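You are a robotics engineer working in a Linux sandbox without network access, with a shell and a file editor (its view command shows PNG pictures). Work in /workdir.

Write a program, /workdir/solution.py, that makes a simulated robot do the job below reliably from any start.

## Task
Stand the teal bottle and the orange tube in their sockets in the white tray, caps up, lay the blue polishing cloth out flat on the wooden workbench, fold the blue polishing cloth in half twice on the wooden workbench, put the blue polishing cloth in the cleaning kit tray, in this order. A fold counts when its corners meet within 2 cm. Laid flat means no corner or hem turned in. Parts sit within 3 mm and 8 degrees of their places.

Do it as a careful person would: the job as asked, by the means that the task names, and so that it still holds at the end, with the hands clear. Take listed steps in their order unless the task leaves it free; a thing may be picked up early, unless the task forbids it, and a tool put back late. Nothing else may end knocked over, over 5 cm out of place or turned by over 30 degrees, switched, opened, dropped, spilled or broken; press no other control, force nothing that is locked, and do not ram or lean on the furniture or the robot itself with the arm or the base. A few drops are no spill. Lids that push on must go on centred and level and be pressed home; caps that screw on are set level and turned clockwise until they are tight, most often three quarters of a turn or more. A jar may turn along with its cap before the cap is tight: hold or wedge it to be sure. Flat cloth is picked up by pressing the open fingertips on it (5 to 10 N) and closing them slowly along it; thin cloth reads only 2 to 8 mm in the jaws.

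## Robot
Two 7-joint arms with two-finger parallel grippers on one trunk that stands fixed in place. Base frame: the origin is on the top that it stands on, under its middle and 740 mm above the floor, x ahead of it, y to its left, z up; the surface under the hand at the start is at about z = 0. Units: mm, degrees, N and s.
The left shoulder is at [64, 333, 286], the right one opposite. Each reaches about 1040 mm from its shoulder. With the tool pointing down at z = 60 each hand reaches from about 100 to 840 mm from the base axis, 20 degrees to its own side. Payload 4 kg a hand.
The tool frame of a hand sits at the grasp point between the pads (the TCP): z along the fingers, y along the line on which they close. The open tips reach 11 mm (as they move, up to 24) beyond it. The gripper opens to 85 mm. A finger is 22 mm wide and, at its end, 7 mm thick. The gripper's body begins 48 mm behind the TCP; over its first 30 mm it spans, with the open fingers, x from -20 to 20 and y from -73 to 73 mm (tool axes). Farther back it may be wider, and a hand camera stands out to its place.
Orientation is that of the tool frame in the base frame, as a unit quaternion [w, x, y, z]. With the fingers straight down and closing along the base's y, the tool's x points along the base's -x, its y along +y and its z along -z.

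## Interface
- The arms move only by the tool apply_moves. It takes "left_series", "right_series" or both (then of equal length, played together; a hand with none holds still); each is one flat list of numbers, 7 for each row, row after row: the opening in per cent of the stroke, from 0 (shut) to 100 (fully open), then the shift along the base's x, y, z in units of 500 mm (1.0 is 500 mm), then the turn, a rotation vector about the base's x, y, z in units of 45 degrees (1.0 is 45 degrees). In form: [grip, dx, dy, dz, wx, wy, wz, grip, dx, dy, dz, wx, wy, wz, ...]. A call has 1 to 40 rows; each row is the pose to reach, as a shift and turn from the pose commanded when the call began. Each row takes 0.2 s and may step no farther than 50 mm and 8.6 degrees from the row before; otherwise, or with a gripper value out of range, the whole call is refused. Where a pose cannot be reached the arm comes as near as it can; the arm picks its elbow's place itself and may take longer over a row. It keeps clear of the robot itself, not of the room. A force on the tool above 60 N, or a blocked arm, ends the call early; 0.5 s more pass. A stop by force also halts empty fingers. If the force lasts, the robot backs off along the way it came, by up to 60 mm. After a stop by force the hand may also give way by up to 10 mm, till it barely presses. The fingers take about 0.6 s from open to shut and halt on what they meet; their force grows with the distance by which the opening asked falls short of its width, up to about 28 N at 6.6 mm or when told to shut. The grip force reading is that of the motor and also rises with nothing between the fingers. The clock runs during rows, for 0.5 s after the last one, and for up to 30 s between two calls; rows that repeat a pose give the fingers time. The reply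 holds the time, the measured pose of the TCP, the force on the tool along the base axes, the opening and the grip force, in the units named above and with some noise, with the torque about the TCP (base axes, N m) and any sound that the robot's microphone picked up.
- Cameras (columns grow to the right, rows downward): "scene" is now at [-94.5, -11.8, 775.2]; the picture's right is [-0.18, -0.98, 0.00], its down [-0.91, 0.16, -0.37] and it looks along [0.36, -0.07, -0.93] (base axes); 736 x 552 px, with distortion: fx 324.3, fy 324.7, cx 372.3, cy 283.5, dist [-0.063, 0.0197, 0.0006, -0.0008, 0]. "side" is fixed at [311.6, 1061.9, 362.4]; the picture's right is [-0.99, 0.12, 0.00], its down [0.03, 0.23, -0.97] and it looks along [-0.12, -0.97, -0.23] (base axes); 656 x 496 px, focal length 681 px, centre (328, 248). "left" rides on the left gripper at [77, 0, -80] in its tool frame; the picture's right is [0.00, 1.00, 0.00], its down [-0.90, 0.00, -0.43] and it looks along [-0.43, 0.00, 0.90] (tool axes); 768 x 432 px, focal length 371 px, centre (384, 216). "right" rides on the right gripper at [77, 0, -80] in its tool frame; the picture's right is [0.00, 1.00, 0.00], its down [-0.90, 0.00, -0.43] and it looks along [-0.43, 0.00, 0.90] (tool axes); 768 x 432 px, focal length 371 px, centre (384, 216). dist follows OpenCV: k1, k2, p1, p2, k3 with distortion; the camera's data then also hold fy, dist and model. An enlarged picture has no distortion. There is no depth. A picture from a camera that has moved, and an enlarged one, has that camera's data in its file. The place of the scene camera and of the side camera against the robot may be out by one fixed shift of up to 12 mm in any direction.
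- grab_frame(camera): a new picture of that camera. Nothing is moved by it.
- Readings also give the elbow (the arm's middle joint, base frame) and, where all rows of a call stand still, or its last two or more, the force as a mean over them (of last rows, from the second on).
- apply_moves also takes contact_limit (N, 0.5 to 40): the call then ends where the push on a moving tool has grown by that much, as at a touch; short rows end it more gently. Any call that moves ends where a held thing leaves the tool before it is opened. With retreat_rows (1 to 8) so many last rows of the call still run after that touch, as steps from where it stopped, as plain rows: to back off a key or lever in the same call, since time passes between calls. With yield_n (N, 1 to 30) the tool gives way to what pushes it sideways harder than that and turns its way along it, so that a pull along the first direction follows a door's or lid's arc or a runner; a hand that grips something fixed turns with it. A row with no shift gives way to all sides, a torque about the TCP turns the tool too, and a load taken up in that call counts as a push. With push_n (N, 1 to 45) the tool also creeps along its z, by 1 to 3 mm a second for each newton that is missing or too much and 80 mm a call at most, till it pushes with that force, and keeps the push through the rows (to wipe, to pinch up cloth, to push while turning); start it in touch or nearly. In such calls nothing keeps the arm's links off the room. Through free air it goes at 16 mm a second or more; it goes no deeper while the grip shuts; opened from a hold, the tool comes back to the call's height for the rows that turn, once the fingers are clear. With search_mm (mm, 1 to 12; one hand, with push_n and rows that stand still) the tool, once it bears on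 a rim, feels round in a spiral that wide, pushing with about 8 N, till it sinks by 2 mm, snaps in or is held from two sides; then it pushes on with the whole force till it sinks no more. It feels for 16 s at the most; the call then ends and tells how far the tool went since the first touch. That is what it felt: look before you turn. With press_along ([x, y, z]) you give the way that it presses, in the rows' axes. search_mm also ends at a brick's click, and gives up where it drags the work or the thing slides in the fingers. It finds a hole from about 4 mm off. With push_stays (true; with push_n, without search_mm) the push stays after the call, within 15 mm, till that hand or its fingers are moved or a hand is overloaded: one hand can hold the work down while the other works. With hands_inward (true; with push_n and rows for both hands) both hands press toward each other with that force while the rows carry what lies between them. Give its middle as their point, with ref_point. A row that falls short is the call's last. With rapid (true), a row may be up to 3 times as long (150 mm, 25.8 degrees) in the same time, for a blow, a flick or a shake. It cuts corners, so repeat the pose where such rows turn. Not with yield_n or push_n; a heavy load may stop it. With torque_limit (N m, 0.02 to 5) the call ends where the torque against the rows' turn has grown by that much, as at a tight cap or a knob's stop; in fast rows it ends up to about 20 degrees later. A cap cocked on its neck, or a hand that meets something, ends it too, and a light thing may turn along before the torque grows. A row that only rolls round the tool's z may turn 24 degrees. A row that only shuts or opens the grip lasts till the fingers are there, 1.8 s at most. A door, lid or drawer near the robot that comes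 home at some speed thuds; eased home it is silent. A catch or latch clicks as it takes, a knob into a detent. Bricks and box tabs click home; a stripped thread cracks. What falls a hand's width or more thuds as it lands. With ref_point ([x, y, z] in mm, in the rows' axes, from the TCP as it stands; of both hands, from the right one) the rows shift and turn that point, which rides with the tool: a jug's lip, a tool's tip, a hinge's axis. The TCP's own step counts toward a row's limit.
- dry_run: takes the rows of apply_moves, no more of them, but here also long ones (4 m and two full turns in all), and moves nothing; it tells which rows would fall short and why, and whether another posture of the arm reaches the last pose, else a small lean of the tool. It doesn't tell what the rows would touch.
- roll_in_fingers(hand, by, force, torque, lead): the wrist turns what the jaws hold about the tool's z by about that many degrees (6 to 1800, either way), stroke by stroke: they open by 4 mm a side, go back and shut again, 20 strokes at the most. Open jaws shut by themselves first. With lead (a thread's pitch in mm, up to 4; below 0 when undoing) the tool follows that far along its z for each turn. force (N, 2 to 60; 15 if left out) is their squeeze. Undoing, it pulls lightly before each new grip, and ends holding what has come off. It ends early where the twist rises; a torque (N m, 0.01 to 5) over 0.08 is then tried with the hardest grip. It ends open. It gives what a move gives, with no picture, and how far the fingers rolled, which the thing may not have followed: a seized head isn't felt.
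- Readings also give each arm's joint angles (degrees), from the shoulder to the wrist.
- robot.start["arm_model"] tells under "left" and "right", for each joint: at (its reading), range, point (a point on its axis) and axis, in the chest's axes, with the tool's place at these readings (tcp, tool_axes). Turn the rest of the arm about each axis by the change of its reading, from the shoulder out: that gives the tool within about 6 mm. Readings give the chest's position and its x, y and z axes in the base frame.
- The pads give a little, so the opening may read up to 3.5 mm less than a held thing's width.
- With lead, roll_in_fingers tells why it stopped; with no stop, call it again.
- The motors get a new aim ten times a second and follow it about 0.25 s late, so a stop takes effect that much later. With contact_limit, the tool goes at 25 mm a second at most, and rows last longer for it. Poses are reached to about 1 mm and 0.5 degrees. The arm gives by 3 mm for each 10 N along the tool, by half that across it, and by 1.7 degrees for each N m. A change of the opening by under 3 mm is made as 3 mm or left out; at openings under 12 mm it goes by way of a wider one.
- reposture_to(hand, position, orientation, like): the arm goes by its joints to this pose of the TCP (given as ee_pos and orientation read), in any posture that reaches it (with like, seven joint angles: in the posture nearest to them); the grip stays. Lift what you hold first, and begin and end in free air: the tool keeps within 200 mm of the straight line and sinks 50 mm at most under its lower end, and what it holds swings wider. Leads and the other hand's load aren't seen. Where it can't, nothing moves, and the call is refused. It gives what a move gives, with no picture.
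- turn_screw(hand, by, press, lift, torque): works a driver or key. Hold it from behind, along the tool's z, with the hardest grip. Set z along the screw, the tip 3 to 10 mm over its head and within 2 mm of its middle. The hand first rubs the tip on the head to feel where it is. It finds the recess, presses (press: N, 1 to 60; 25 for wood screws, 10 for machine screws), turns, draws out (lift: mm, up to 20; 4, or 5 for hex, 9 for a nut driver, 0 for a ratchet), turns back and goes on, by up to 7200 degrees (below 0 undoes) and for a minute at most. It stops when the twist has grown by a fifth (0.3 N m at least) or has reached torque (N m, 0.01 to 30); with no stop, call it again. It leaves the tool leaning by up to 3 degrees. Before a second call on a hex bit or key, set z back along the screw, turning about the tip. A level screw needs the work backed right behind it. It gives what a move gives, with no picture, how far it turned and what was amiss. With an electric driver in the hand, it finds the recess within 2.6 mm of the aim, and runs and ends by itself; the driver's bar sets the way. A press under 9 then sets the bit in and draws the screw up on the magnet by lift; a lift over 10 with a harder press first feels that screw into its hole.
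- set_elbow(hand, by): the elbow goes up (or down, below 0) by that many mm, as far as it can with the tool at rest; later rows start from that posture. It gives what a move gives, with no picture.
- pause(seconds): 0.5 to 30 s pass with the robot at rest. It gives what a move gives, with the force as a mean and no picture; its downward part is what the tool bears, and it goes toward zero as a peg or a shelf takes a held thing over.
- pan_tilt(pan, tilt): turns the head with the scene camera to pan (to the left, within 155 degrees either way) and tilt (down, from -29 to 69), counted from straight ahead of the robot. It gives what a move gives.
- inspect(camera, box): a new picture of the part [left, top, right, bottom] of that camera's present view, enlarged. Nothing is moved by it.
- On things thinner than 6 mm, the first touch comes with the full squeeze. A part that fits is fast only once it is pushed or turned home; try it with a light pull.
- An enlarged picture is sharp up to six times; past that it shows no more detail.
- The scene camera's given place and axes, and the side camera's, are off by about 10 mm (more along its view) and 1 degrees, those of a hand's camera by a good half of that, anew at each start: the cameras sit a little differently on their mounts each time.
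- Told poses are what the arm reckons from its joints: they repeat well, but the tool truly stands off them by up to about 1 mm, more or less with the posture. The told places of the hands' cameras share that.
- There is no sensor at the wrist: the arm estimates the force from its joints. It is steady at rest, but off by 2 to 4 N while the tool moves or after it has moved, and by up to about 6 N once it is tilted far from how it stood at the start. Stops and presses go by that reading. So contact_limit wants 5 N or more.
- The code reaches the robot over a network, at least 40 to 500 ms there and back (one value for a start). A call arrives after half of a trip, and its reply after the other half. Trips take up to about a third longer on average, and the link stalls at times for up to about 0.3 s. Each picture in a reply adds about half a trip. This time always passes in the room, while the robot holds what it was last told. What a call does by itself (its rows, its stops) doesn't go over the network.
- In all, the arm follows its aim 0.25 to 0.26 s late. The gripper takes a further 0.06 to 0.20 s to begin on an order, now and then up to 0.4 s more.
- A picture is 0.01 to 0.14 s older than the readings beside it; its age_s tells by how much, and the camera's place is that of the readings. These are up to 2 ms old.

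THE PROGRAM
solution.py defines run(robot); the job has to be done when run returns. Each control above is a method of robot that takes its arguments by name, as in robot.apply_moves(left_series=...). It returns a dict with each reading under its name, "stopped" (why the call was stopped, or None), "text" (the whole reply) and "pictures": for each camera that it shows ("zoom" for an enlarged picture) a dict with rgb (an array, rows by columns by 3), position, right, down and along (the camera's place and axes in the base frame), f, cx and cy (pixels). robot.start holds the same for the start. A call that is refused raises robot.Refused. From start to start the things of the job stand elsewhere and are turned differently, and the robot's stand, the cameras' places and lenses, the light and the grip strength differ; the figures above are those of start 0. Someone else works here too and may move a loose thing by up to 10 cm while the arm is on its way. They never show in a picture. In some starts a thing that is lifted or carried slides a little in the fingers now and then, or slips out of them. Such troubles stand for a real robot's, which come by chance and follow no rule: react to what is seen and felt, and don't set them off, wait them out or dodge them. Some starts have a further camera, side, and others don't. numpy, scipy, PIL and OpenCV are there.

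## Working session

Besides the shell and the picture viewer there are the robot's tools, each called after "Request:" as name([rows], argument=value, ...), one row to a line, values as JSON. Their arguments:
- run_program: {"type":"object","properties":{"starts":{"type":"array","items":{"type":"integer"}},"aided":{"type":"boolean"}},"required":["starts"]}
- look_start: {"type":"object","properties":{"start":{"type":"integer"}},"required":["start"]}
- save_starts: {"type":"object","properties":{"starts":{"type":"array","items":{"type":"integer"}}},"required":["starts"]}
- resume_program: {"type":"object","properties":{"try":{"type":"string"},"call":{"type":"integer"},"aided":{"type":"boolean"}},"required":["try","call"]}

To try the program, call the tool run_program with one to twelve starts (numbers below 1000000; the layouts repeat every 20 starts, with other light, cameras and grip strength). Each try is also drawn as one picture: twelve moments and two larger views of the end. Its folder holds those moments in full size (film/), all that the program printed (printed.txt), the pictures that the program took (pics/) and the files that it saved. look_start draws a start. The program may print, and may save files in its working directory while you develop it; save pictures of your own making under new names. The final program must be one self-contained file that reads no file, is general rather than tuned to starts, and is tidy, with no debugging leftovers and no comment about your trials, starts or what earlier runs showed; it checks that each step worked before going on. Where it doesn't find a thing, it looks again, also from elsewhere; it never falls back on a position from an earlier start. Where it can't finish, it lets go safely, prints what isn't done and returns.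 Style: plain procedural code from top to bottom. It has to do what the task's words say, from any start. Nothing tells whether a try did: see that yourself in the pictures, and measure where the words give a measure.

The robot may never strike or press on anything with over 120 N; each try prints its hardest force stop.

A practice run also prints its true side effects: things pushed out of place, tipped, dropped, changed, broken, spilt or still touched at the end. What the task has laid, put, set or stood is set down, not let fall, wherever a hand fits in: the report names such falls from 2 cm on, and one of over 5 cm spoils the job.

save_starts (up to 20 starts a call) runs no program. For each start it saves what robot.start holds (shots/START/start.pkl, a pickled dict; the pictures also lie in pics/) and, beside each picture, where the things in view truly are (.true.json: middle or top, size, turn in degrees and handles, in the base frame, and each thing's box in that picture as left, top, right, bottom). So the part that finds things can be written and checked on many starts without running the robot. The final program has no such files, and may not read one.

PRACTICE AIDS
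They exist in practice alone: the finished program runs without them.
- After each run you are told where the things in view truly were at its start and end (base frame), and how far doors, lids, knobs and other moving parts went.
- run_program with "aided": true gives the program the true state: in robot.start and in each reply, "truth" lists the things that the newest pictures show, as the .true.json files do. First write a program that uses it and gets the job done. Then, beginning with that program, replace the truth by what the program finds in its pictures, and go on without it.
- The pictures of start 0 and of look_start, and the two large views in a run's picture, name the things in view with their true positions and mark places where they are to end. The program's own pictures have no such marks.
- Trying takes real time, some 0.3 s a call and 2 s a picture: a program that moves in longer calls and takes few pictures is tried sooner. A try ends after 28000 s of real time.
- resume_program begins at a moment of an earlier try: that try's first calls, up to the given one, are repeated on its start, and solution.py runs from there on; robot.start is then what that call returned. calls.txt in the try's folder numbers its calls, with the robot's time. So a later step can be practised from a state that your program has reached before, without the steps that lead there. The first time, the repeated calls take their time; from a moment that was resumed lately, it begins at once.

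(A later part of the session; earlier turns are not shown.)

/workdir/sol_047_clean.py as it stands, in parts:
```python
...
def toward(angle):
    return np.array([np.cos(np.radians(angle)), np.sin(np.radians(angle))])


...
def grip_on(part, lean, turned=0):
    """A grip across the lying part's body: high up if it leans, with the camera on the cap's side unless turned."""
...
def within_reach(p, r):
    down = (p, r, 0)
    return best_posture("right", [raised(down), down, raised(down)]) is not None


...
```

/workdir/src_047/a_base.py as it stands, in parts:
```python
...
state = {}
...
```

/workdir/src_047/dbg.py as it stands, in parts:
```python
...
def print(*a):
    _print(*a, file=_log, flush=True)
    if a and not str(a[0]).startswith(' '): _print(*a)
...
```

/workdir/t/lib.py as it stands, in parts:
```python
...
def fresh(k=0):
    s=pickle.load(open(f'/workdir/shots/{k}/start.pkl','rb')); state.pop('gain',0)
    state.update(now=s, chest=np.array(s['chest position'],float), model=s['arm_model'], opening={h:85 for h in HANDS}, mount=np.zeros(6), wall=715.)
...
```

Request:
run_program(starts=[100,112,117,109,177,115,108,101,120,122,123,125], aided=true)

```text
start 100: the program ran to its end; ended at 364 s after 173 calls; force stops 0; side effects: none; picture: runs/048_start100/film.png
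truly, at the start (base frame, mm): teal mist bottle middle [478.0, -210.0, 16.0], turned -84.0 degrees; orange swab tube middle [330.0, -205.0, 9.0], turned 0.0 degrees; blue polishing cloth middle [364.0, 90.0, 16.0], its own corners [[296.0, 162.0, 13.0], [351.0, 89.0, 1.0], [385.0, -76.0, 1.0], [431.0, 176.0, 1.0]], 36% lying open; wooden workbench top [339.0, -135.0, 0.0], turned 90.0 degrees; cleaning kit tray top [340.0, -353.0, 4.0], turned 90.0 degrees; cleaning kit tray middle [340.0, -385.0, 15.0], turned -90.0 degrees
truly, at the end (base frame, mm): teal mist bottle middle [301.0, -489.0, 58.0], turned -16.0 degrees; orange swab tube middle [391.0, -488.0, 36.0], turned -16.0 degrees; blue polishing cloth middle [341.0, -350.0, 7.0], its own corners [[407.0, -418.0, 17.0], [400.0, -424.0, 5.0], [398.0, -429.0, 5.0], [400.0, -425.0, 16.0]], 26% lying open; wooden workbench top [339.0, -135.0, 0.0], turned 90.0 degrees; cleaning kit tray top [341.0, -355.0, 4.0], turned 90.0 degrees; cleaning kit tray middle [341.0, -387.0, 15.0], turned -90.0 degrees; purple t-shirt middle [469.0, -717.0, 44.0], its own corners (two of the hem, then the upper outer ends) [[562.0, -709.0, 4.0], [458.0, -736.0, 2.0], [549.0, -589.0, 12.0], [537.0, -777.0, 1.0]], the middle of its top edge [358.0, -686.0, 4.0], 12% lying open
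quarters x 11 0 -3 3 y -3 0 -11 -6 z 12 1 1 10 = 16 / 19 t268
in tray x 7 0 -2 0 y 6 0 -5 -1 z 17 5 5 16 = 14 / 18 t356
The job is done.

start 112: the program ran to its end; ended at 600 s after 317 calls; force stops 0; side effects: none; picture: runs/048_start112/film.png
truly, at the start (base frame, mm): teal mist bottle middle [436.0, -203.0, 16.0], turned -101.0 degrees; orange swab tube middle [330.0, -205.0, 9.0], turned 0.0 degrees; blue polishing cloth middle [364.0, 90.0, 16.0], its own corners [[296.0, 162.0, 13.0], [351.0, 89.0, 1.0], [385.0, -76.0, 1.0], [431.0, 176.0, 1.0]], 36% lying open; wooden workbench top [339.0, -135.0, 0.0], turned 90.0 degrees; cleaning kit tray top [340.0, -353.0, 4.0], turned 90.0 degrees; cleaning kit tray middle [340.0, -385.0, 15.0], turned -90.0 degrees
truly, at the end (base frame, mm): teal mist bottle middle [299.0, -486.0, 58.0], turned 48.0 degrees; orange swab tube middle [389.0, -487.0, 36.0], turned -122.0 degrees; blue polishing cloth middle [364.0, 90.0, 16.0], its own corners [[296.0, 162.0, 13.0], [351.0, 89.0, 1.0], [385.0, -76.0, 1.0], [431.0, 176.0, 1.0]], 36% lying open; wooden workbench top [339.0, -135.0, 0.0], turned 90.0 degrees; cleaning kit tray top [340.0, -353.0, 4.0], turned 90.0 degrees; cleaning kit tray middle [340.0, -385.0, 15.0], turned -90.0 degrees; purple t-shirt middle [469.0, -717.0, 44.0], its own corners (two of the hem, then the upper outer ends) [[562.0, -709.0, 4.0], [458.0, -736.0, 2.0], [549.0, -589.0, 12.0], [537.0, -777.0, 1.0]], the middle of its top edge [358.0, -686.0, 4.0], 12% lying open
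Standing the teal part: stopped in row 5 (right hand): the held thing left the tool; the commanded pose is now the measured one
Standing the teal part: stopped in row 6 (right hand): the held thing left the tool; the commanded pose is now the measured one
Standing the teal part: stopped (right hand): the held thing left the tool; the commanded pose is now the measured one
Standing the teal part: stopped (right hand): the held thing left the tool; the commanded pose is now the measured one
Standing the orange part: stopped (right hand): the held thing left the tool; the commanded pose is now the measured one
Stopping here: the orange part does not stand in its socket
Not done: stand the orange tube in its socket; lay the cloth out flat; fold the cloth in half; fold it in half again; put it in the tray

start 117: the program ran to its end; ended at 358 s after 177 calls; force stops 0; side effects: none; picture: runs/048_start117/film.png
truly, at the start (base frame, mm): teal mist bottle middle [364.0, -238.0, 16.0], turned -89.0 degrees; orange swab tube middle [280.0, -255.0, 9.0], turned 0.0 degrees; blue polishing cloth middle [314.0, 40.0, 16.0], its own corners [[246.0, 112.0, 13.0], [301.0, 39.0, 1.0], [335.0, -127.0, 1.0], [381.0, 125.0, 1.0]], 36% lying open; wooden workbench top [289.0, -185.0, 0.0], turned 90.0 degrees; cleaning kit tray top [290.0, -403.0, 4.0], turned 90.0 degrees; purple t-shirt middle [419.0, -767.0, 44.0], its own corners (two of the hem, then the upper outer ends) [[512.0, -759.0, 4.0], [408.0, -786.0, 2.0], [499.0, -639.0, 12.0], [487.0, -827.0, 1.0]], the middle of its top edge [308.0, -736.0, 4.0], 12% lying open; cleaning kit tray middle [290.0, -435.0, 15.0], turned -90.0 degrees
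truly, at the end (base frame, mm): teal mist bottle middle [251.0, -537.0, 58.0], turned -16.0 degrees; orange swab tube middle [341.0, -537.0, 36.0], turned -43.0 degrees; blue polishing cloth middle [288.0, -396.0, 10.0], its own corners [[369.0, -445.0, 15.0], [294.0, -406.0, 6.0], [356.0, -466.0, 5.0], [358.0, -448.0, 16.0]], 25% lying open; wooden workbench top [289.0, -185.0, 0.0], turned 90.0 degrees; cleaning kit tray top [291.0, -404.0, 4.0], turned 90.0 degrees; cleaning kit tray middle [291.0, -435.0, 15.0], turned -90.0 degrees; purple t-shirt middle [419.0, -767.0, 44.0], its own corners (two of the hem, then the upper outer ends) [[512.0, -759.0, 4.0], [408.0, -786.0, 2.0], [499.0, -639.0, 12.0], [487.0, -827.0, 1.0]], the middle of its top edge [308.0, -736.0, 4.0], 12% lying open
quarters x 4 0 -1 0 y 2 0 -9 2 z 17 1 1 15 = 12 / 20 t264
in tray x 75 0 62 64 y -39 0 -60 -42 z 15 6 5 16 = 86 / 86 t350
The job is done.

start 109: the program ran to its end; ended at 374 s after 174 calls; force stops 0; side effects: none; picture: runs/048_start109/film.png
truly, at the start (base frame, mm): teal mist bottle middle [476.0, -201.0, 16.0], turned -79.0 degrees; orange swab tube middle [330.0, -205.0, 9.0], turned 0.0 degrees; blue polishing cloth middle [364.0, 90.0, 16.0], its own corners [[296.0, 162.0, 13.0], [351.0, 89.0, 1.0], [385.0, -76.0, 1.0], [431.0, 176.0, 1.0]], 36% lying open; wooden workbench top [339.0, -135.0, 0.0], turned 90.0 degrees; cleaning kit tray top [340.0, -353.0, 4.0], turned 90.0 degrees; cleaning kit tray middle [340.0, -385.0, 15.0], turned -90.0 degrees
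truly, at the end (base frame, mm): teal mist bottle middle [300.0, -487.0, 58.0], turned -16.0 degrees; orange swab tube middle [390.0, -486.0, 36.0], turned -15.0 degrees; blue polishing cloth middle [334.0, -343.0, 8.0], its own corners [[390.0, -424.0, 19.0], [364.0, -378.0, 5.0], [388.0, -415.0, 5.0], [381.0, -432.0, 10.0]], 26% lying open; wooden workbench top [339.0, -135.0, 0.0], turned 90.0 degrees; cleaning kit tray top [340.0, -353.0, 4.0], turned 90.0 degrees; cleaning kit tray middle [340.0, -384.0, 15.0], turned -90.0 degrees; purple t-shirt middle [469.0, -717.0, 44.0], its own corners (two of the hem, then the upper outer ends) [[562.0, -709.0, 4.0], [458.0, -736.0, 2.0], [549.0, -589.0, 12.0], [537.0, -777.0, 1.0]], the middle of its top edge [358.0, -686.0, 4.0], 12% lying open
quarters x -5 0 -1 -3 y -15 0 -9 -20 z 15 1 1 6 = 20 / 21 t275
in tray x 26 0 24 17 y -46 0 -37 -54 z 19 5 5 10 = 56 / 56 t365
The job is done.

start 177: the program ran to its end; ended at 1460 s after 697 calls; force stops 0; side effects: none; picture: runs/048_start177/film.png
truly, at the start (base frame, mm): teal mist bottle middle [364.0, -238.0, 16.0], turned -89.0 degrees; orange swab tube middle [280.0, -255.0, 9.0], turned 0.0 degrees; blue polishing cloth middle [314.0, 40.0, 16.0], its own corners [[246.0, 112.0, 13.0], [301.0, 39.0, 1.0], [335.0, -127.0, 1.0], [381.0, 125.0, 1.0]], 36% lying open; wooden workbench top [289.0, -185.0, 0.0], turned 90.0 degrees; cleaning kit tray top [290.0, -403.0, 4.0], turned 90.0 degrees
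truly, at the end (base frame, mm): teal mist bottle middle [252.0, -547.0, 58.0], turned -16.0 degrees; orange swab tube middle [270.0, -278.0, 9.0], turned -33.0 degrees; blue polishing cloth middle [314.0, 40.0, 16.0], its own corners [[246.0, 112.0, 13.0], [301.0, 39.0, 1.0], [335.0, -127.0, 1.0], [381.0, 125.0, 1.0]], 36% lying open; wooden workbench top [289.0, -185.0, 0.0], turned 90.0 degrees; cleaning kit tray top [291.0, -413.0, 4.0], turned 90.0 degrees; cleaning kit tray middle [291.0, -445.0, 15.0], turned -90.0 degrees; purple t-shirt middle [419.0, -767.0, 44.0], its own corners (two of the hem, then the upper outer ends) [[512.0, -759.0, 4.0], [408.0, -786.0, 2.0], [499.0, -639.0, 12.0], [487.0, -827.0, 1.0]], the middle of its top edge [308.0, -736.0, 4.0], 12% lying open
Standing the orange part: the part has been moved
Standing the orange part: an arm has no way to its next pose
The right hand could not go down: an arm has no way to its next pose
Standing the orange part: stopped in row 5 (right hand): the held thing left the tool; the commanded pose is now the measured one
Standing the orange part: stopped in row 5 (right hand): the held thing left the tool; the commanded pose is now the measured one
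Stopping here: the orange part does not stand in its socket
Not done: stand the orange tube in its socket; lay the cloth out flat; fold the cloth in half; fold it in half again; put it in the tray

start 115: the program ran to its end; ended at 645 s after 257 calls; force stops 0; side effects: none; picture: runs/048_start115/film.png
truly, at the start (base frame, mm): teal mist bottle middle [464.0, -209.0, 16.0], turned -90.0 degrees; orange swab tube middle [330.0, -205.0, 9.0], turned 0.0 degrees; blue polishing cloth middle [364.0, 90.0, 16.0], its own corners [[296.0, 162.0, 13.0], [351.0, 89.0, 1.0], [385.0, -77.0, 1.0], [431.0, 175.0, 1.0]], 36% lying open; wooden workbench top [339.0, -135.0, 0.0], turned 90.0 degrees; cleaning kit tray top [340.0, -354.0, 4.0], turned 90.0 degrees; cleaning kit tray middle [340.0, -385.0, 15.0], turned -90.0 degrees
truly, at the end (base frame, mm): teal mist bottle middle [301.0, -487.0, 58.0], turned 44.0 degrees; orange swab tube middle [390.0, -487.0, 36.0], turned -18.0 degrees; blue polishing cloth middle [341.0, -334.0, 9.0], its own corners [[410.0, -404.0, 19.0], [383.0, -385.0, 5.0], [397.0, -404.0, 5.0], [405.0, -407.0, 11.0]], 25% lying open; wooden workbench top [339.0, -135.0, 0.0], turned 90.0 degrees; cleaning kit tray top [340.0, -354.0, 4.0], turned 90.0 degrees; cleaning kit tray middle [340.0, -385.0, 15.0], turned -90.0 degrees; purple t-shirt middle [468.0, -718.0, 44.0], its own corners (two of the hem, then the upper outer ends) [[562.0, -710.0, 4.0], [458.0, -737.0, 2.0], [549.0, -589.0, 12.0], [537.0, -777.0, 1.0]], the middle of its top edge [358.0, -686.0, 4.0], 12% lying open
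Standing the teal part: stopped in row 4 (right hand): the held thing left the tool; the commanded pose is now the measured one
Standing the teal part: stopped (right hand): the held thing left the tool; the commanded pose is now the measured one
Standing the teal part: stopped (right hand): the held thing left the tool; the commanded pose is now the measured one
quarters x 4 0 -3 2 y -12 0 -9 -17 z 15 1 1 8 = 17 / 18 t549
in tray x 27 0 14 22 y -19 0 -19 -22 z 19 5 5 11 = 33 / 35 t634
The job is done.

start 108: the program ran to its end; ended at 375 s after 190 calls; force stops 0; side effects: none; picture: runs/048_start108/film.png
truly, at the start (base frame, mm): teal mist bottle middle [463.0, -199.0, 16.0], turned -87.0 degrees; orange swab tube middle [330.0, -205.0, 9.0], turned 0.0 degrees; blue polishing cloth middle [364.0, 90.0, 16.0], its own corners [[296.0, 162.0, 13.0], [351.0, 89.0, 1.0], [385.0, -76.0, 1.0], [431.0, 176.0, 1.0]], 36% lying open; wooden workbench top [339.0, -135.0, 0.0], turned 90.0 degrees; cleaning kit tray top [340.0, -353.0, 4.0], turned 90.0 degrees; cleaning kit tray middle [340.0, -385.0, 15.0], turned -90.0 degrees
truly, at the end (base frame, mm): teal mist bottle middle [301.0, -486.0, 58.0], turned -57.0 degrees; orange swab tube middle [391.0, -486.0, 36.0], turned -16.0 degrees; blue polishing cloth middle [343.0, -342.0, 10.0], its own corners [[415.0, -399.0, 17.0], [408.0, -373.0, 5.0], [419.0, -400.0, 5.0], [411.0, -403.0, 8.0]], 23% lying open; wooden workbench top [339.0, -135.0, 0.0], turned 90.0 degrees; cleaning kit tray top [341.0, -353.0, 4.0], turned 90.0 degrees; cleaning kit tray middle [341.0, -384.0, 15.0], turned -90.0 degrees; purple t-shirt middle [469.0, -717.0, 44.0], its own corners (two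 of the hem, then the upper outer ends) [[562.0, -709.0, 4.0], [458.0, -736.0, 2.0], [549.0, -589.0, 12.0], [537.0, -777.0, 1.0]], the middle of its top edge [358.0, -686.0, 4.0], 12% lying open
Standing the teal part: the part has been moved
quarters x -1 0 0 -6 y -5 0 -6 -8 z 13 1 1 4 = 10 / 13 t279
in tray x 7 0 11 3 y -26 0 -27 -30 z 17 5 5 8 = 30 / 30 t367
The job is done.

start 101: the program ran to its end; ended at 392 s after 182 calls; force stops 0; side effects: none; picture: runs/048_start101/film.png
truly, at the start (base frame, mm): teal mist bottle middle [442.0, -202.0, 16.0], turned -94.0 degrees; orange swab tube middle [330.0, -205.0, 9.0], turned 0.0 degrees; blue polishing cloth middle [364.0, 90.0, 16.0], its own corners [[296.0, 162.0, 13.0], [351.0, 89.0, 1.0], [385.0, -76.0, 1.0], [431.0, 176.0, 1.0]], 36% lying open; wooden workbench top [339.0, -135.0, 0.0], turned 90.0 degrees; cleaning kit tray top [340.0, -353.0, 4.0], turned 90.0 degrees; cleaning kit tray middle [340.0, -385.0, 15.0], turned -90.0 degrees
truly, at the end (base frame, mm): teal mist bottle middle [300.0, -488.0, 58.0], turned -24.0 degrees; orange swab tube middle [390.0, -487.0, 36.0], turned -14.0 degrees; blue polishing cloth middle [340.0, -344.0, 9.0], its own corners [[396.0, -418.0, 17.0], [401.0, -416.0, 5.0], [403.0, -415.0, 6.0], [397.0, -417.0, 8.0]], 24% lying open; wooden workbench top [339.0, -135.0, 0.0], turned 90.0 degrees; cleaning kit tray top [340.0, -354.0, 4.0], turned 90.0 degrees; cleaning kit tray middle [340.0, -385.0, 15.0], turned -90.0 degrees; purple t-shirt middle [469.0, -717.0, 44.0], its own corners (two of the hem, then the upper outer ends) [[562.0, -709.0, 4.0], [458.0, -736.0, 2.0], [549.0, -589.0, 12.0], [537.0, -777.0, 1.0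]], the middle of its top edge [358.0, -686.0, 4.0], 12% lying open
Standing the teal part: the part has been moved
quarters x -17 0 -1 -8 y -17 0 -8 -12 z 13 1 1 8 = 24 / 26 t305
in tray x -5 0 2 -4 y -2 0 1 -1 z 17 5 6 8 = 7 / 13 t383
The job is done.

start 120: the program ran to its end; ended at 346 s after 167 calls; force stops 0; side effects: none; picture: runs/048_start120/film.png
truly, at the start (base frame, mm): teal mist bottle middle [478.0, -210.0, 16.0], turned -84.0 degrees; orange swab tube middle [330.0, -205.0, 9.0], turned 0.0 degrees; blue polishing cloth middle [364.0, 90.0, 16.0], its own corners [[296.0, 162.0, 13.0], [351.0, 89.0, 1.0], [385.0, -77.0, 1.0], [431.0, 175.0, 1.0]], 36% lying open; wooden workbench top [339.0, -135.0, 0.0], turned 90.0 degrees; cleaning kit tray top [340.0, -354.0, 4.0], turned 90.0 degrees; cleaning kit tray middle [340.0, -385.0, 15.0], turned -90.0 degrees
truly, at the end (base frame, mm): teal mist bottle middle [301.0, -486.0, 58.0], turned -15.0 degrees; orange swab tube middle [391.0, -487.0, 36.0], turned -17.0 degrees; blue polishing cloth middle [343.0, -349.0, 9.0], its own corners [[405.0, -418.0, 17.0], [404.0, -423.0, 5.0], [404.0, -426.0, 5.0], [403.0, -414.0, 9.0]], 24% lying open; wooden workbench top [339.0, -135.0, 0.0], turned 90.0 degrees; cleaning kit tray top [341.0, -353.0, 4.0], turned 90.0 degrees; cleaning kit tray middle [341.0, -384.0, 15.0], turned -90.0 degrees; purple t-shirt middle [468.0, -718.0, 44.0], its own corners (two of the hem, then the upper outer ends) [[562.0, -710.0, 4.0], [458.0, -737.0, 2.0], [549.0, -589.0, 12.0], [537.0, -777.0, 1.0]], the middle of its top edge [358.0, -686.0, 4.0], 12% lying open
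quarters x -2 0 -1 -5 y -7 0 -10 -6 z 13 1 1 5 = 10 / 14 t265
in tray x 1 0 0 -1 y 5 0 -3 9 z 17 5 5 9 = 12 / 14 t338
The job is done.

start 122: the program ran to its end; ended at 361 s after 178 calls; force stops 0; side effects: none; picture: runs/048_start122/film.png
truly, at the start (base frame, mm): teal mist bottle middle [444.0, -187.0, 16.0], turned -95.0 degrees; orange swab tube middle [330.0, -205.0, 9.0], turned 0.0 degrees; blue polishing cloth middle [364.0, 90.0, 16.0], its own corners [[296.0, 162.0, 13.0], [351.0, 89.0, 1.0], [385.0, -77.0, 1.0], [431.0, 175.0, 1.0]], 36% lying open; wooden workbench top [339.0, -135.0, 0.0], turned 90.0 degrees; cleaning kit tray top [340.0, -354.0, 4.0], turned 90.0 degrees; cleaning kit tray middle [340.0, -385.0, 15.0], turned -90.0 degrees
truly, at the end (base frame, mm): teal mist bottle middle [299.0, -487.0, 58.0], turned -15.0 degrees; orange swab tube middle [389.0, -487.0, 36.0], turned -15.0 degrees; blue polishing cloth middle [337.0, -353.0, 10.0], its own corners [[405.0, -409.0, 18.0], [390.0, -432.0, 5.0], [393.0, -434.0, 5.0], [398.0, -417.0, 18.0]], 25% lying open; wooden workbench top [339.0, -135.0, 0.0], turned 90.0 degrees; cleaning kit tray top [339.0, -353.0, 4.0], turned 90.0 degrees; cleaning kit tray middle [339.0, -385.0, 15.0], turned -90.0 degrees; purple t-shirt middle [468.0, -718.0, 44.0], its own corners (two of the hem, then the upper outer ends) [[562.0, -710.0, 4.0], [458.0, -737.0, 2.0], [549.0, -589.0, 12.0], [537.0, -777.0, 1.0]], the middle of its top edge [358.0, -686.0, 4.0], 12% lying open
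quarters x 4 0 0 1 y -2 0 -11 -2 z 14 1 1 12 = 11 / 16 t263
in tray x 15 0 3 8 y 23 0 -2 15 z 18 5 5 18 = 27 / 30 t353
The job is done.

start 123: the program ran to its end; ended at 352 s after 177 calls; force stops 0; side effects: none; picture: runs/048_start123/film.png
truly, at the start (base frame, mm): teal mist bottle middle [437.0, -155.0, 16.0], turned -85.0 degrees; orange swab tube middle [330.0, -155.0, 9.0], turned 0.0 degrees; blue polishing cloth middle [364.0, 140.0, 16.0], its own corners [[296.0, 212.0, 13.0], [351.0, 139.0, 1.0], [385.0, -26.0, 1.0], [430.0, 226.0, 1.0]], 36% lying open; wooden workbench top [339.0, -85.0, 0.0], turned 90.0 degrees; cleaning kit tray top [340.0, -303.0, 4.0], turned 90.0 degrees; cleaning kit tray middle [340.0, -335.0, 15.0], turned -90.0 degrees
truly, at the end (base frame, mm): teal mist bottle middle [300.0, -437.0, 58.0], turned -14.0 degrees; orange swab tube middle [390.0, -437.0, 36.0], turned -16.0 degrees; blue polishing cloth middle [339.0, -305.0, 8.0], its own corners [[410.0, -361.0, 21.0], [389.0, -363.0, 5.0], [405.0, -379.0, 6.0], [398.0, -373.0, 13.0]], 26% lying open; wooden workbench top [339.0, -85.0, 0.0], turned 90.0 degrees; cleaning kit tray top [340.0, -303.0, 4.0], turned 90.0 degrees; cleaning kit tray middle [340.0, -335.0, 15.0], turned -90.0 degrees; purple t-shirt middle [469.0, -667.0, 44.0], its own corners (two of the hem, then the upper outer ends) [[562.0, -659.0, 4.0], [458.0, -686.0, 2.0], [549.0, -539.0, 12.0], [537.0, -727.0, 1.0]], the middle of its top edge [358.0, -636.0, 4.0], 12% lying open
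quarters x 18 0 12 13 y -12 0 -23 -15 z 17 0 1 7 = 25 / 27 t253
in tray x 21 0 16 9 y 2 0 -16 -10 z 21 5 6 13 = 22 / 26 t344
The job is done.

start 125: the program ran to its end; ended at 569 s after 259 calls; force stops 0; side effects: none; picture: runs/048_start125/film.png
truly, at the start (base frame, mm): teal mist bottle middle [422.0, -195.0, 16.0], turned -93.0 degrees; orange swab tube middle [330.0, -205.0, 9.0], turned 0.0 degrees; blue polishing cloth middle [364.0, 90.0, 16.0], its own corners [[296.0, 162.0, 13.0], [351.0, 89.0, 1.0], [385.0, -76.0, 1.0], [431.0, 176.0, 1.0]], 36% lying open; wooden workbench top [339.0, -135.0, 0.0], turned 90.0 degrees; cleaning kit tray top [340.0, -353.0, 4.0], turned 90.0 degrees; cleaning kit tray middle [340.0, -385.0, 15.0], turned -90.0 degrees
truly, at the end (base frame, mm): teal mist bottle middle [300.0, -488.0, 58.0], turned -19.0 degrees; orange swab tube middle [390.0, -488.0, 36.0], turned -40.0 degrees; blue polishing cloth middle [336.0, -347.0, 9.0], its own corners [[413.0, -393.0, 16.0], [391.0, -399.0, 5.0], [411.0, -410.0, 5.0], [406.0, -408.0, 10.0]], 24% lying open; wooden workbench top [339.0, -135.0, 0.0], turned 90.0 degrees; cleaning kit tray top [340.0, -354.0, 4.0], turned 90.0 degrees; cleaning kit tray middle [340.0, -385.0, 15.0], turned -90.0 degrees; purple t-shirt middle [469.0, -717.0, 44.0], its own corners (two of the hem, then the upper outer ends) [[562.0, -709.0, 4.0], [458.0, -736.0, 2.0], [549.0, -589.0, 12.0], [537.0, -777.0, 1.0]], the middle of its top edge [358.0, -686.0, 4.0], 12% lying open
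Standing the orange part: stopped in row 4 (right hand): the held thing left the tool; the commanded pose is now the measured one
Standing the orange part: stopped (right hand): the held thing left the tool; the commanded pose is now the measured one
Standing the orange part: the part slid in the fingers
quarters x -2 0 2 -5 y -7 0 -11 -11 z 13 1 1 4 = 12 / 14 t479
in tray x 22 0 20 15 y 6 0 -11 -9 z 16 5 5 10 = 22 / 25 t561
The job is done.
```

```bash
cd /workdir; for k in 100 117 109 115 108 101 120 122 123 125; do echo "== $k"; grep -E "^(held|half| Q|quarters| T[hls]|in tray|missed|ruck)" runs/048_start$k/log.txt | cut -c1-110; done
```

```text
== 100
half L -6 -10 1 R -5 -8 0 at 481 186 479 -106
held [2.9, 3.6]
held [2.9, 3.6]
held [2.9, 3.6]
held [3.6]
 Qheld x 5 0 -6 -6 y 32 0 -9 16 z 21 1 1 23 = 42 / 46 t247
 Qlaid x 5 0 -4 -4 y 16 0 -9 6 z 22 1 1 15 = 26 / 33 t252
 Qsmoothed x 11 0 -4 0 y -3 0 -10 -1 z 16 1 1 14 = 16 / 22 t258
quarters x 11 0 -3 3 y -3 0 -11 -6 z 12 1 1 10 = 16 / 19 t268
ruck 0.91
held [6.5]
held [6.5, 10.4]
held [6.5, 10.4]
held [6.5, 10.1]
held [6.5, 10.1]
 Thang x 9 0 4 3 y -37 0 -23 -32 z 71 51 48 55 = 38 / 43 t334
 Tlaid x 6 0 -1 0 y 12 0 -5 -1 z 19 5 5 17 = 18 / 23 t339
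 Tstroked x 8 0 -2 0 y 11 0 -6 -1 z 18 5 5 16 = 19 / 23 t341
in tray x 7 0 -2 0 y 6 0 -5 -1 z 17 5 5 16 = 14 / 18 t356
== 117
half L -5 -11 1 R 0 -7 0 at 476 176 479 -117
held [3.3, 9.2]
held [3.3, 9.2]
held [3.3, 4.1]
held [3.3, 4.1]
held [4.1]
 Qheld x 1 0 0 -8 y 31 0 -7 23 z 18 1 1 23 = 38 / 41 t244
 Qlaid x 0 0 -1 -4 y 17 0 -7 11 z 22 1 1 19 = 24 / 31 t249
 Qsmoothed x 4 0 -1 0 y 2 0 -9 2 z 17 1 1 15 = 12 / 20 t255
quarters x 4 0 -1 0 y 2 0 -9 2 z 17 1 1 15 = 12 / 20 t264
ruck 0.95
held [6.7]
held [6.3, 11.8]
held [6.3, 11.8]
held [6.3, 12.6]
held [6.3, 12.6]
 Thang x 37 0 28 23 y -11 0 -5 -15 z 86 19 43 69 = 38 / 77 t328
 Tlaid x 74 0 65 61 y -15 0 -54 -30 z 18 5 5 18 = 84 / 84 t331
 Tstroked x 74 0 66 61 y -20 0 -55 -34 z 18 5 5 18 = 85 / 85 t334
in tray x 75 0 62 64 y -39 0 -60 -42 z 15 6 5 16 = 86 / 86 t350
== 109
half L 0 -12 1 R 0 -8 0 at 474 192 478 -101
held [2.9, 2.4]
held [2.9, 2.4]
held [2.9, 2.4]
held [2.4]
 Qheld x -2 0 -1 -6 y 25 0 -8 2 z 15 1 1 31 = 33 / 35 t251
 Qlaid x -5 0 -1 -4 y -2 0 -9 -20 z 20 1 1 9 = 20 / 21 t257
 Qsmoothed x -5 0 -1 -3 y -15 0 -9 -20 z 16 1 1 6 = 20 / 21 t265
quarters x -5 0 -1 -3 y -15 0 -9 -20 z 15 1 1 6 = 20 / 21 t275
ruck 0.90
held [11.5]
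held [8.4, 12.4]
held [8.4, 12.4]
held [8.4, 10.8]
held [8.4, 10.8]
 Thang x 12 0 3 -5 y -34 0 -15 -25 z 62 52 53 43 = 36 / 37 t343
 Tlaid x 31 0 23 15 y -32 0 -33 -48 z 20 5 5 11 = 50 / 50 t347
 Tstroked x 32 0 26 19 y -32 0 -32 -48 z 20 5 4 11 = 51 / 51 t350
in tray x 26 0 24 17 y -46 0 -37 -54 z 19 5 5 10 = 56 / 56 t365
== 115
half L -3 -11 1 R -3 -8 1 at 476 187 478 -107
held [2.4, 3.1]
held [2.4, 3.1]
held [2.4, 3.1]
held [3.1]
 Qheld x 2 0 -3 0 y 27 0 -9 6 z 18 1 3 33 = 36 / 39 t520
 Qlaid x 4 0 -3 2 y 7 0 -10 -17 z 18 1 1 9 = 24 / 25 t529
 Qsmoothed x 5 0 -3 1 y -11 0 -10 -17 z 17 1 1 8 = 17 / 20 t537
quarters x 4 0 -3 2 y -12 0 -9 -17 z 15 1 1 8 = 17 / 18 t549
ruck 0.90
held [10.0]
held [8.4, 6.0]
held [8.4, 6.0]
 Thang x 24 0 6 11 y -36 0 -13 -24 z 85 59 64 65 = 43 / 50 t608
 Tlaid x 36 0 18 25 y 2 0 -12 -15 z 19 5 5 12 = 36 / 38 t613
 Tstroked x 36 0 17 24 y -2 0 -15 -19 z 21 4 4 12 = 36 / 39 t617
in tray x 27 0 14 22 y -19 0 -19 -22 z 19 5 5 11 = 33 / 35 t634
== 108
half L -6 -8 1 R 0 -6 0 at 480 185 478 -107
held [4.0, 9.9]
held [4.0, 9.9]
held [4.0, 2.9]
held [4.0, 2.9]
held [2.9]
 Qheld x 0 0 1 -11 y 29 0 -5 12 z 20 1 1 30 = 34 / 38 t258
 Qlaid x -2 0 1 -8 y 8 0 -5 -6 z 21 1 1 10 = 15 / 24 t264
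 Qsmoothed x -1 0 1 -5 y -5 0 -7 -10 z 14 1 1 5 = 11 / 13 t270
quarters x -1 0 0 -6 y -5 0 -6 -8 z 13 1 1 4 = 10 / 13 t279
ruck 0.94
held [9.6]
held [9.6, 7.7]
held [9.6, 7.7]
held [8.3, 7.7]
 Thang x 8 0 10 2 y -34 0 -20 -25 z 74 56 60 63 = 34 / 39 t346
 Tlaid x 3 0 10 1 y -23 0 -26 -28 z 17 5 5 10 = 28 / 28 t350
 Tstroked x 4 0 10 2 y -27 0 -27 -30 z 18 4 4 10 = 30 / 30 t352
in tray x 7 0 11 3 y -26 0 -27 -30 z 17 5 5 8 = 30 / 30 t367
== 101
half L -2 -11 1 R -3 -8 4 at 476 187 478 -107
held [3.1, 2.9]
held [3.1, 2.9]
held [3.1, 2.9]
held [2.9]
 Qheld x -3 0 -2 -9 y 25 0 -8 4 z 16 1 6 31 = 33 / 34 t282
 Qlaid x -11 0 -1 -9 y 5 0 -8 -11 z 20 1 2 8 = 16 / 24 t287
 Qsmoothed x -18 0 0 -8 y -17 0 -9 -13 z 13 1 1 8 = 24 / 27 t294
quarters x -17 0 -1 -8 y -17 0 -8 -12 z 13 1 1 8 = 24 / 26 t305
ruck 0.95
held [5.5]
held [5.5, 7.2]
held [5.5, 7.2]
 Thang x 2 0 6 -3 y -17 0 -3 -11 z 65 42 50 52 = 17 / 28 t358
 Tlaid x -1 0 3 -3 y 11 0 2 2 z 20 5 6 12 = 11 / 18 t362
 Tstroked x 0 0 3 -3 y 11 0 2 1 z 22 4 6 13 = 11 / 21 t365
in tray x -5 0 2 -4 y -2 0 1 -1 z 17 5 6 8 = 7 / 13 t383
== 120
half L -5 -11 1 R -1 -3 0 at 478 189 477 -105
held [4.8, 2.9]
held [4.8, 2.9]
held [4.8, 2.9]
held [2.9]
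 Qheld x -1 0 0 -6 y 25 0 -2 4 z 13 1 1 28 = 27 / 29 t242
 Qlaid x -5 0 -1 -6 y 12 0 -10 -6 z 20 1 1 8 = 22 / 29 t247
 Qsmoothed x -1 0 0 -5 y -6 0 -10 -6 z 15 1 1 6 = 10 / 15 t254
quarters x -2 0 -1 -5 y -7 0 -10 -6 z 13 1 1 5 = 10 / 14 t265
ruck 0.94
held [10.8]
held [6.8, 5.5]
held [6.8, 5.5]
 Thang x 7 0 0 0 y -33 0 -8 -25 z 75 51 53 69 = 33 / 41 t317
 Tlaid x 6 0 -1 0 y 13 0 -3 11 z 18 5 5 12 = 17 / 21 t321
 Tstroked x 5 0 -1 0 y 13 0 -3 11 z 18 4 5 11 = 17 / 21 t324
in tray x 1 0 0 -1 y 5 0 -3 9 z 17 5 5 9 = 12 / 14 t338
== 122
half L -1 -10 1 R 2 -6 0 at 476 188 477 -103
held [2.9, 3.2]
held [2.9, 3.2]
held [2.9, 3.2]
held [3.2]
 Qheld x 1 0 2 -6 y 29 0 -5 20 z 12 1 1 18 = 34 / 35 t243
 Qlaid x 4 0 0 -3 y 19 0 -10 9 z 20 1 1 18 = 29 / 34 t248
 Qsmoothed x 4 0 0 0 y 0 0 -11 0 z 16 1 1 14 = 11 / 19 t254
quarters x 4 0 0 1 y -2 0 -11 -2 z 14 1 1 12 = 11 / 16 t263
ruck 0.94
held [10.4]
held [10.9, 10.9]
held [10.9, 10.9]
held [8.8, 10.4]
held [8.8, 10.4]
 Thang x 15 0 5 9 y -19 0 -6 -18 z 72 35 37 58 = 24 / 44 t332
 Tlaid x 16 0 4 10 y 26 0 -2 16 z 18 5 5 20 = 30 / 33 t336
 Tstroked x 17 0 4 10 y 25 0 -2 17 z 17 4 5 19 = 30 / 32 t340
in tray x 15 0 3 8 y 23 0 -2 15 z 18 5 5 18 = 27 / 30 t353
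== 123
half L -7 -10 1 R 13 -21 4 at 480 198 463 -79
held [10.4, 2.4]
held [10.4, 2.4]
held [10.8, 2.4]
held [10.8, 2.4]
held [10.4, 2.4]
held [10.4, 2.4]
held [2.4]
 Qheld x 18 0 13 14 y 15 0 -20 -6 z 14 1 5 28 = 35 / 36 t232
 Qlaid x 18 0 12 13 y 6 0 -22 -14 z 20 0 1 7 = 28 / 34 t237
 Qsmoothed x 18 0 12 13 y -13 0 -22 -15 z 16 0 1 7 = 25 / 27 t244
quarters x 18 0 12 13 y -12 0 -23 -15 z 17 0 1 7 = 25 / 27 t253
ruck 0.93
held [6.8]
held [6.4, 10.8]
held [6.4, 10.8]
held [6.0, 10.4]
held [6.0, 10.4]
 Thang x 32 0 21 15 y -28 0 -18 -24 z 81 49 39 55 = 42 / 53 t325
 Tlaid x 29 0 19 12 y 28 0 -15 0 z 21 5 8 13 = 44 / 46 t329
 Tstroked x 29 0 18 13 y 20 0 -15 -2 z 19 4 8 13 = 36 / 38 t332
in tray x 21 0 16 9 y 2 0 -16 -10 z 21 5 6 13 = 22 / 26 t344
== 125
half L -2 -11 1 R 0 -9 0 at 476 186 478 -105
held [10.3, 4.0]
held [10.3, 4.0]
held [10.3, 4.0]
held [10.3, 4.0]
held [9.6, 4.0]
held [9.6, 4.0]
held [4.0]
 Qheld x -2 0 0 -5 y 22 0 -8 3 z 15 1 1 26 = 30 / 33 t456
 Qlaid x -5 0 0 -7 y 8 0 -10 -9 z 21 1 1 6 = 18 / 27 t462
 Qsmoothed x -3 0 0 -6 y -6 0 -11 -10 z 14 1 1 5 = 11 / 14 t469
quarters x -2 0 2 -5 y -7 0 -11 -11 z 13 1 1 4 = 12 / 14 t479
ruck 0.96
held [5.2]
held [5.2, 6.5]
held [5.2, 6.5]
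 Thang x 19 0 6 3 y -21 0 -8 -16 z 83 49 55 64 = 28 / 44 t535
 Tlaid x 25 0 19 15 y 9 0 -13 -8 z 19 5 5 10 = 26 / 30 t540
 Tstroked x 23 0 20 15 y 7 0 -11 -8 z 20 4 4 11 = 24 / 28 t544
in tray x 22 0 20 15 y 6 0 -11 -9 z 16 5 5 10 = 22 / 25 t561
```

```bash
cd /workdir; echo 112; grep -vE "^  (t[0-9]|TRUTH|ring|mount|elbow|reposture)" runs/048_start112/log.txt | tail -22 | cut -c1-200; echo 177; grep -vE "^  (t[0-9]|TRUTH|ring|mount|elbow|reposture|PART teal|column)" runs/048_start177/log.txt | uniq | sed -n 8,75p | cut -c1-230
```

```text
112
  PART orange [389.0, -487.0, 36.0] -122.0 0
  PART teal m [299.0, -486.0, 58.0] 48.0 0
  PART orange [389.0, -487.0, 36.0] -122.0 0
  part None
  PART teal m [299.0, -486.0, 58.0] 48.0 0
  PART orange [389.0, -487.0, 36.0] -122.0 0
  PART teal m [299.0, -486.0, 58.0] 48.0 0
  PART orange [389.0, -487.0, 36.0] -122.0 0
  PART teal m [299.0, -486.0, 58.0] 48.0 0
  PART orange [389.0, -487.0, 36.0] -122.0 0
  PART teal m [299.0, -486.0, 58.0] 48.0 0
  PART orange [389.0, -487.0, 36.0] -122.0 0
  PART teal m [299.0, -486.0, 58.0] 48.0 0
  PART orange [389.0, -487.0, 36.0] -122.0 0
  PART teal m [299.0, -486.0, 58.0] 48.0 0
  PART orange [389.0, -487.0, 36.0] -122.0 0
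  PART teal m [299.0, -486.0, 58.0] 48.0 0
  PART orange [389.0, -487.0, 36.0] -122.0 0
  tray [ 339. -385.] 0.0 268 209
stands orange [0.13 1.  ]
Stopping here: the orange part does not stand in its socket
Not done: stand the orange tube in its socket; lay the cloth out flat; fold the cloth in half; fold it in half again; put it in the tray
177
  mark 291 291 1.0 0.05263157894736842
left [ 0.1  0.1 -1.6]
  PART orange [280.0, -255.0, 9.0] 0.0 89
  tray [ 289.9 -435.1] 0.0 269 209
stands teal [0.4 1. ]
  PART orange [280.0, -255.0, 9.0] 0.0 89
  part {'colour': 'orange', 'middle': array([ 280.04629517, -262.9888916 ]), 'axis': array([0.00408899, 0.99999164]), 'radius': 9.0, 'length': 51.20001220703125, 'floor': 0.0, 'capped': True}
  PART orange [325.0, -200.0, 9.0] -54.0 89
  there [[0.0, 0.0], [0.0, 0.0]]
Standing the orange part: the part has been moved
  PART orange [325.0, -200.0, 9.0] -54.0 89
  tray [ 289.5 -435.5] 0.0 268 209
  socket [-0.3  0.2  0. ] 2.77
  PART orange [325.0, -200.0, 9.0] -54.0 89
  part {'colour': 'orange', 'middle': array([ 331.04855347, -196.12986755]), 'axis': array([-0.81130079, -0.58462897]), 'radius': 9.306475117115866, 'length': 50.53020635690939, 'floor': 0.0, 'capped': True}
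  PART orange [325.0, -200.0, 9.0] -54.0 89
  there [[1.0, 1.0], [0.0, 0.0]]
  PART orange [325.0, -200.0, 9.0] -54.0 90
Standing the orange part: an arm has no way to its next pose
The right hand could not go down: an arm has no way to its next pose
  PART orange [268.0, -254.0, 9.0] -54.0 89
  tray [ 289.6 -435. ] 0.0 268 209
  socket [-0.4  0.2  0. ] 2.72
  PART orange [268.0, -254.0, 9.0] -54.0 89
  part {'colour': 'orange', 'middle': array([ 273.67047119, -249.79527283]), 'axis': array([-0.81546514, -0.57880619]), 'radius': 9.421167085971039, 'length': 50.62853268807892, 'floor': 0.0, 'capped': True}
  PART orange [268.0, -254.0, 9.0] -54.0 89
  there [[1.0, 1.0], [0.0, 0.0]]
  PART orange [268.0, -254.0, 9.0] -53.0 89
  PART orange [266.0, -253.0, 9.0] -54.0 89
  tray [ 289.8 -435.3] 0.0 268 209
  socket [-0.1  0.2  0. ] 2.74
  PART orange [266.0, -253.0, 9.0] -54.0 89
  part {'colour': 'orange', 'middle': array([ 272.2821312 , -249.27174377]), 'axis': array([-0.81561176, -0.57859957]), 'radius': 9.410942369873627, 'length': 50.571155342996796, 'floor': 0.0, 'capped': True}
  PART orange [266.0, -253.0, 9.0] -54.0 89
  there [[1.0, 1.0], [0.0, 0.0]]
  PART orange [266.0, -253.0, 10.0] -52.0 89
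  PART orange [265.0, -253.0, 9.0] -53.0 89
  tray [ 290.  -435.2] 0.0 268 209
  socket [0. 0. 0.] 2.78
  PART orange [265.0, -253.0, 9.0] -53.0 89
  part {'colour': 'orange', 'middle': array([ 271.26022339, -248.9175415 ]), 'axis': array([-0.80695869, -0.59060789]), 'radius': 9.44000244140625, 'length': 50.64000244141949, 'floor': 0.0, 'capped': True}
  PART orange [265.0, -253.0, 9.0] -53.0 89
  there [[1.0, 1.0], [0.0, 0.0]]
  PART orange [265.0, -253.0, 10.0] -54.0 89
  PART orange [266.0, -254.0, 9.0] -54.0 89
  tray [ 290.2 -435.2] 0.0 268 209
  socket [-0.1  0.2  0. ] 2.77
  PART orange [266.0, -254.0, 9.0] -54.0 89
  part {'colour': 'orange', 'middle': array([ 271.85220718, -250.1887207 ]), 'axis': array([-0.81599459, -0.57805953]), 'radius': 9.423579224381054, 'length': 50.57117367906511, 'floor': 0.0, 'capped': True}
  PART orange [266.0, -254.0, 9.0] -54.0 89
  there [[1.0, 1.0], [0.0, 0.0]]
  PART orange [266.0, -254.0, 9.0] -53.0 89
  PART orange [265.0, -252.0, 9.0] -53.0 89
  tray [ 289.5 -435.2] 0.0 269 209
  socket [-0.2  0.1  0. ] 2.73
  PART orange [265.0, -252.0, 9.0] -53.0 89
  part {'colour': 'orange', 'middle': array([ 270.54812622, -247.90852356]), 'axis': array([-0.82064133, -0.57144362]), 'radius': 9.372985966481156, 'length': 50.49527245279724, 'floor': 0.0, 'capped': True}
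  PART orange [265.0, -252.0, 9.0] -53.0 89
  there [[1.0, 1.0], [0.0, 0.0]]
  PART orange [265.0, -252.0, 10.0] -52.0 89
  PART orange [267.0, -257.0, 9.0] -54.0 89
  tray [ 289.7 -435.5] 0.0 269 209
  socket [-0.4  0.2  0. ] 2.72
  PART orange [267.0, -257.0, 9.0] -54.0 89
  part {'colour': 'orange', 'middle': array([ 273.18533707, -252.8850708 ]), 'axis': array([-0.81898679, -0.57381236]), 'radius': 9.404759571667997, 'length': 50.49749258224429, 'floor': 0.0, 'capped': True}
  PART orange [267.0, -257.0, 9.0] -54.0 89
  there [[1.0, 1.0], [0.0, 0.0]]
  PART orange [267.0, -257.0, 10.0] -53.0 89
```

```bash
cd /workdir; grep -h "^stands" runs/04[4-8]_start*/log.txt | sort | awk '{printf "%s%s%s; ", substr($2,1,1),$3,$4} END {print ""}'; for k in 49 50 51 52 56 57 58 41 42 45 46; do echo -n "$k: "; grep -hE "^(held|bite|in tray)" runs/045_start$k/log.txt | tail -n +2 | cut -c1-75 | tr '\n' ';'; echo; done
cat > t/reach.py <<'E'
exec(open('/workdir/t/lib.py').read())
for k,off,wall in ((177,(-50,-50),715),(100,(0,0),715)):
    fresh(k); state['wall']=wall
    for mid in ((320,-200),(455,-200),(370,-170)):
        m=np.array(mid)+off
        print(k,m)
        for lean,turned in ((20,0),(0,0),(0,180),(20,180)):
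            t=time.time()
            row=''.join('#' if within_reach(*grip_on(dict(middle=m,axis=toward(h),radius=9.3,length=51,floor=0.),lean,turned)['lying']) else '.' for h in range(-180,180,30))
            print('   lean',lean,'turned',turned,row,'%.1fs'%(time.time()-t))
E
timeout 100 python3 t/reach.py; grep -n -B12 "an arm has no way" runs/048_start177/log.txt | head -30 | cut -c1-150
```

```text
o[0.1.]; o[0.131.; o[0.131.; o[0.21.; o[0.221.; o[0.221.; o[0.231.; o[0.241.; o[0.241.; o[0.241.; o[0.251.; o[0.251.; o[0.261.; o[0.261.; o[0.261.; o[0.261.; o[0.261.; o[0.261.; o[0.261.; o[0.271.; o[0.271.; o[0.271.; o[0.271.; o[0.271.; o[0.281.; o[0.281.; o[0.281.; o[0.281.; o[0.281.; o[0.281.; o[0.281.; o[0.291.; o[0.31.; o[0.31.; o[0.311.; t[0.331.; t[0.341.; t[0.341.; t[0.351.; t[0.351.; t[0.361.; t[0.371.; t[0.381.; t[0.381.; t[0.381.; t[0.381.; t[0.381.; t[0.391.; t[0.391.; t[0.391.; t[0.391.; t[0.391.; t[0.391.; t[0.391.; t[0.391.; t[0.41.; t[0.41.; t[0.41.; t[0.41.; t[0.41.; t[0.41.; t[0.411.; t[0.411.; t[0.411.; t[0.411.; t[0.411.; t[0.411.; t[0.421.; t[0.421.; 
49: held [6.8, 12.0];bite - [8.0] [6.8, 8.4];in tray x -2 0 2 -3 y -6 0 -3 -6 z 19 5 5 11 = 6 / 15 t196;
50: held [12.0, 7.6];bite - [3.6] [9.6, 7.6];bite + [3.6] [5.6, 7.6];in tray x 0 0 5 0 y -3 0 -1 -3 z 22 5 5 11 = 5 / 17 t203;
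51: held [6.5, 6.8];in tray x 10 0 14 0 y -15 0 -20 -20 z 43 5 6 29 = 24 / 42 t189;
52: held [9.9, 12.1];bite d None [7.9, 11.2];bite + [10.8] [7.7, 11.2];bite - [11.2] [7.7, 11.7];in tray x 4 0 0 -3 y 11 0 0 0 z 19 5 6 13 = 13 / 18 t211;
56: held [7.1, 10.4];bite d None [7.1, 9.2];bite + [9.9] [7.1, 4.3];in tray x 5 0 0 -2 y 6 0 -3 9 z 17 5 5 14 = 12 / 15 t199;
57: held [8.4, 9.2];bite d None [8.4, 10.7];bite + [8.8] [8.0, 11.1];bite - [10.5] [8.0, 11.5];in tray x 3 0 3 0 y 6 0 0 -3 z 15 5 6 11 = 9 / 12 t218;
58: held [9.2, 8.5];bite d None [6.3, 8.5];in tray x 8 0 5 6 y 7 0 0 0 z 17 5 6 10 = 10 / 16 t206;
41: held [6.5, 6.5];in tray x 8 0 13 4 y -5 0 -17 -5 z 20 5 5 18 = 21 / 21 t161;
42: held [6.5, 5.9];in tray x 6 0 3 -5 y 10 0 0 11 z 20 5 5 17 = 13 / 19 t207;
45: held [4.0, 10.0];bite + [10.4] [4.0, 10.4];bite - [9.6] [4.0, 10.4];bite d None [4.0, 4.0];in tray x -12 0 0 -13 y -8 0 1 -7 z 17 5 5 11 = 15 / 19 t202;
46: held [6.7, 10.8];bite + [10.8] [6.7, 10.3];bite - [9.6] [6.7, 10.1];bite d None [6.7, 11.5];in tray x 25 0 7 18 y -11 0 -23 -11 z 18 5 5 15 = 27 / 30 t228;
177 [ 270 -250]
   lean 20 turned 0 ....######.. 0.7s
   lean 0 turned 0 ............ 0.6s
   lean 0 turned 180 ............ 0.6s
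   lean 20 turned 180 ####......## 0.6s
177 [ 405 -250]
   lean 20 turned 0 ..########## 0.7s
   lean 0 turned 0 ###.######## 0.6s
   lean 0 turned 180 #########.## 0.7s
   lean 20 turned 180 ############ 0.7s
177 [ 320 -220]
   lean 20 turned 0 ....#######. 0.6s
   lean 0 turned 0 ############ 0.7s
   lean 0 turned 180 ############ 0.7s
   lean 20 turned 180 #####....### 0.6s
100 [ 320 -200]
   lean 20 turned 0 ...######### 0.7s
   lean 0 turned 0 ############ 0.7s
   lean 0 turned 180 ############ 0.7s
   lean 20 turned 180 ######...### 0.7s
100 [ 455 -200]
   lean 20 turned 0 ############ 0.7s
   lean 0 turned 0 ############ 0.6s
   lean 0 turned 180 ############ 0.6s
   lean 20 turned 180 ############ 0.7s
100 [ 370 -170]
   lean 20 turned 0 #.########## 0.7s
   lean 0 turned 0 ############ 0.7s
   lean 0 turned 180 ############ 0.6s
   lean 20 turned 180 #########.## 0.7s
149-  t170 r p[ 331 -196   26] g36.8 F[ 1 -1  1] el417 
150-  t172 r p[ 331 -196   26] g17.6 F[ 1 -1  3] el417 
151-  PART teal m [251.0, -537.0, 58.0] -16.0 0
152-  PART orange [325.0, -200.0, 9.0] -54.0 90
153-  TRUTH [[246, 112, 13], [301, 39, 1], [335, -127, 1], [381, 125, 1]] open 0.36 top 52.0
154-  column 365
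155-  t175 r p[ 331 -196  175] g17.6 F[ 1  0 -1] el512 
156-  t176 r p[ 332 -196  174] g17.6 F[0 0 0] el510 
157-  reposture -40 55 -112 133 50 80 119 got -40 55 -112 133 50 80 119
158-  t178 r p[ 272 -250  175] g17.6 F[0 0 0] el533 
159-  t179 r p[ 271 -250  106] g17.6 F[1 0 1] el508 
160-  t180 r p[ 273 -250   70] g17.6 F[1 0 0] el486 
161:Standing the orange part: an arm has no way to its next pose
162:The right hand could not go down: an arm has no way to its next pose
```

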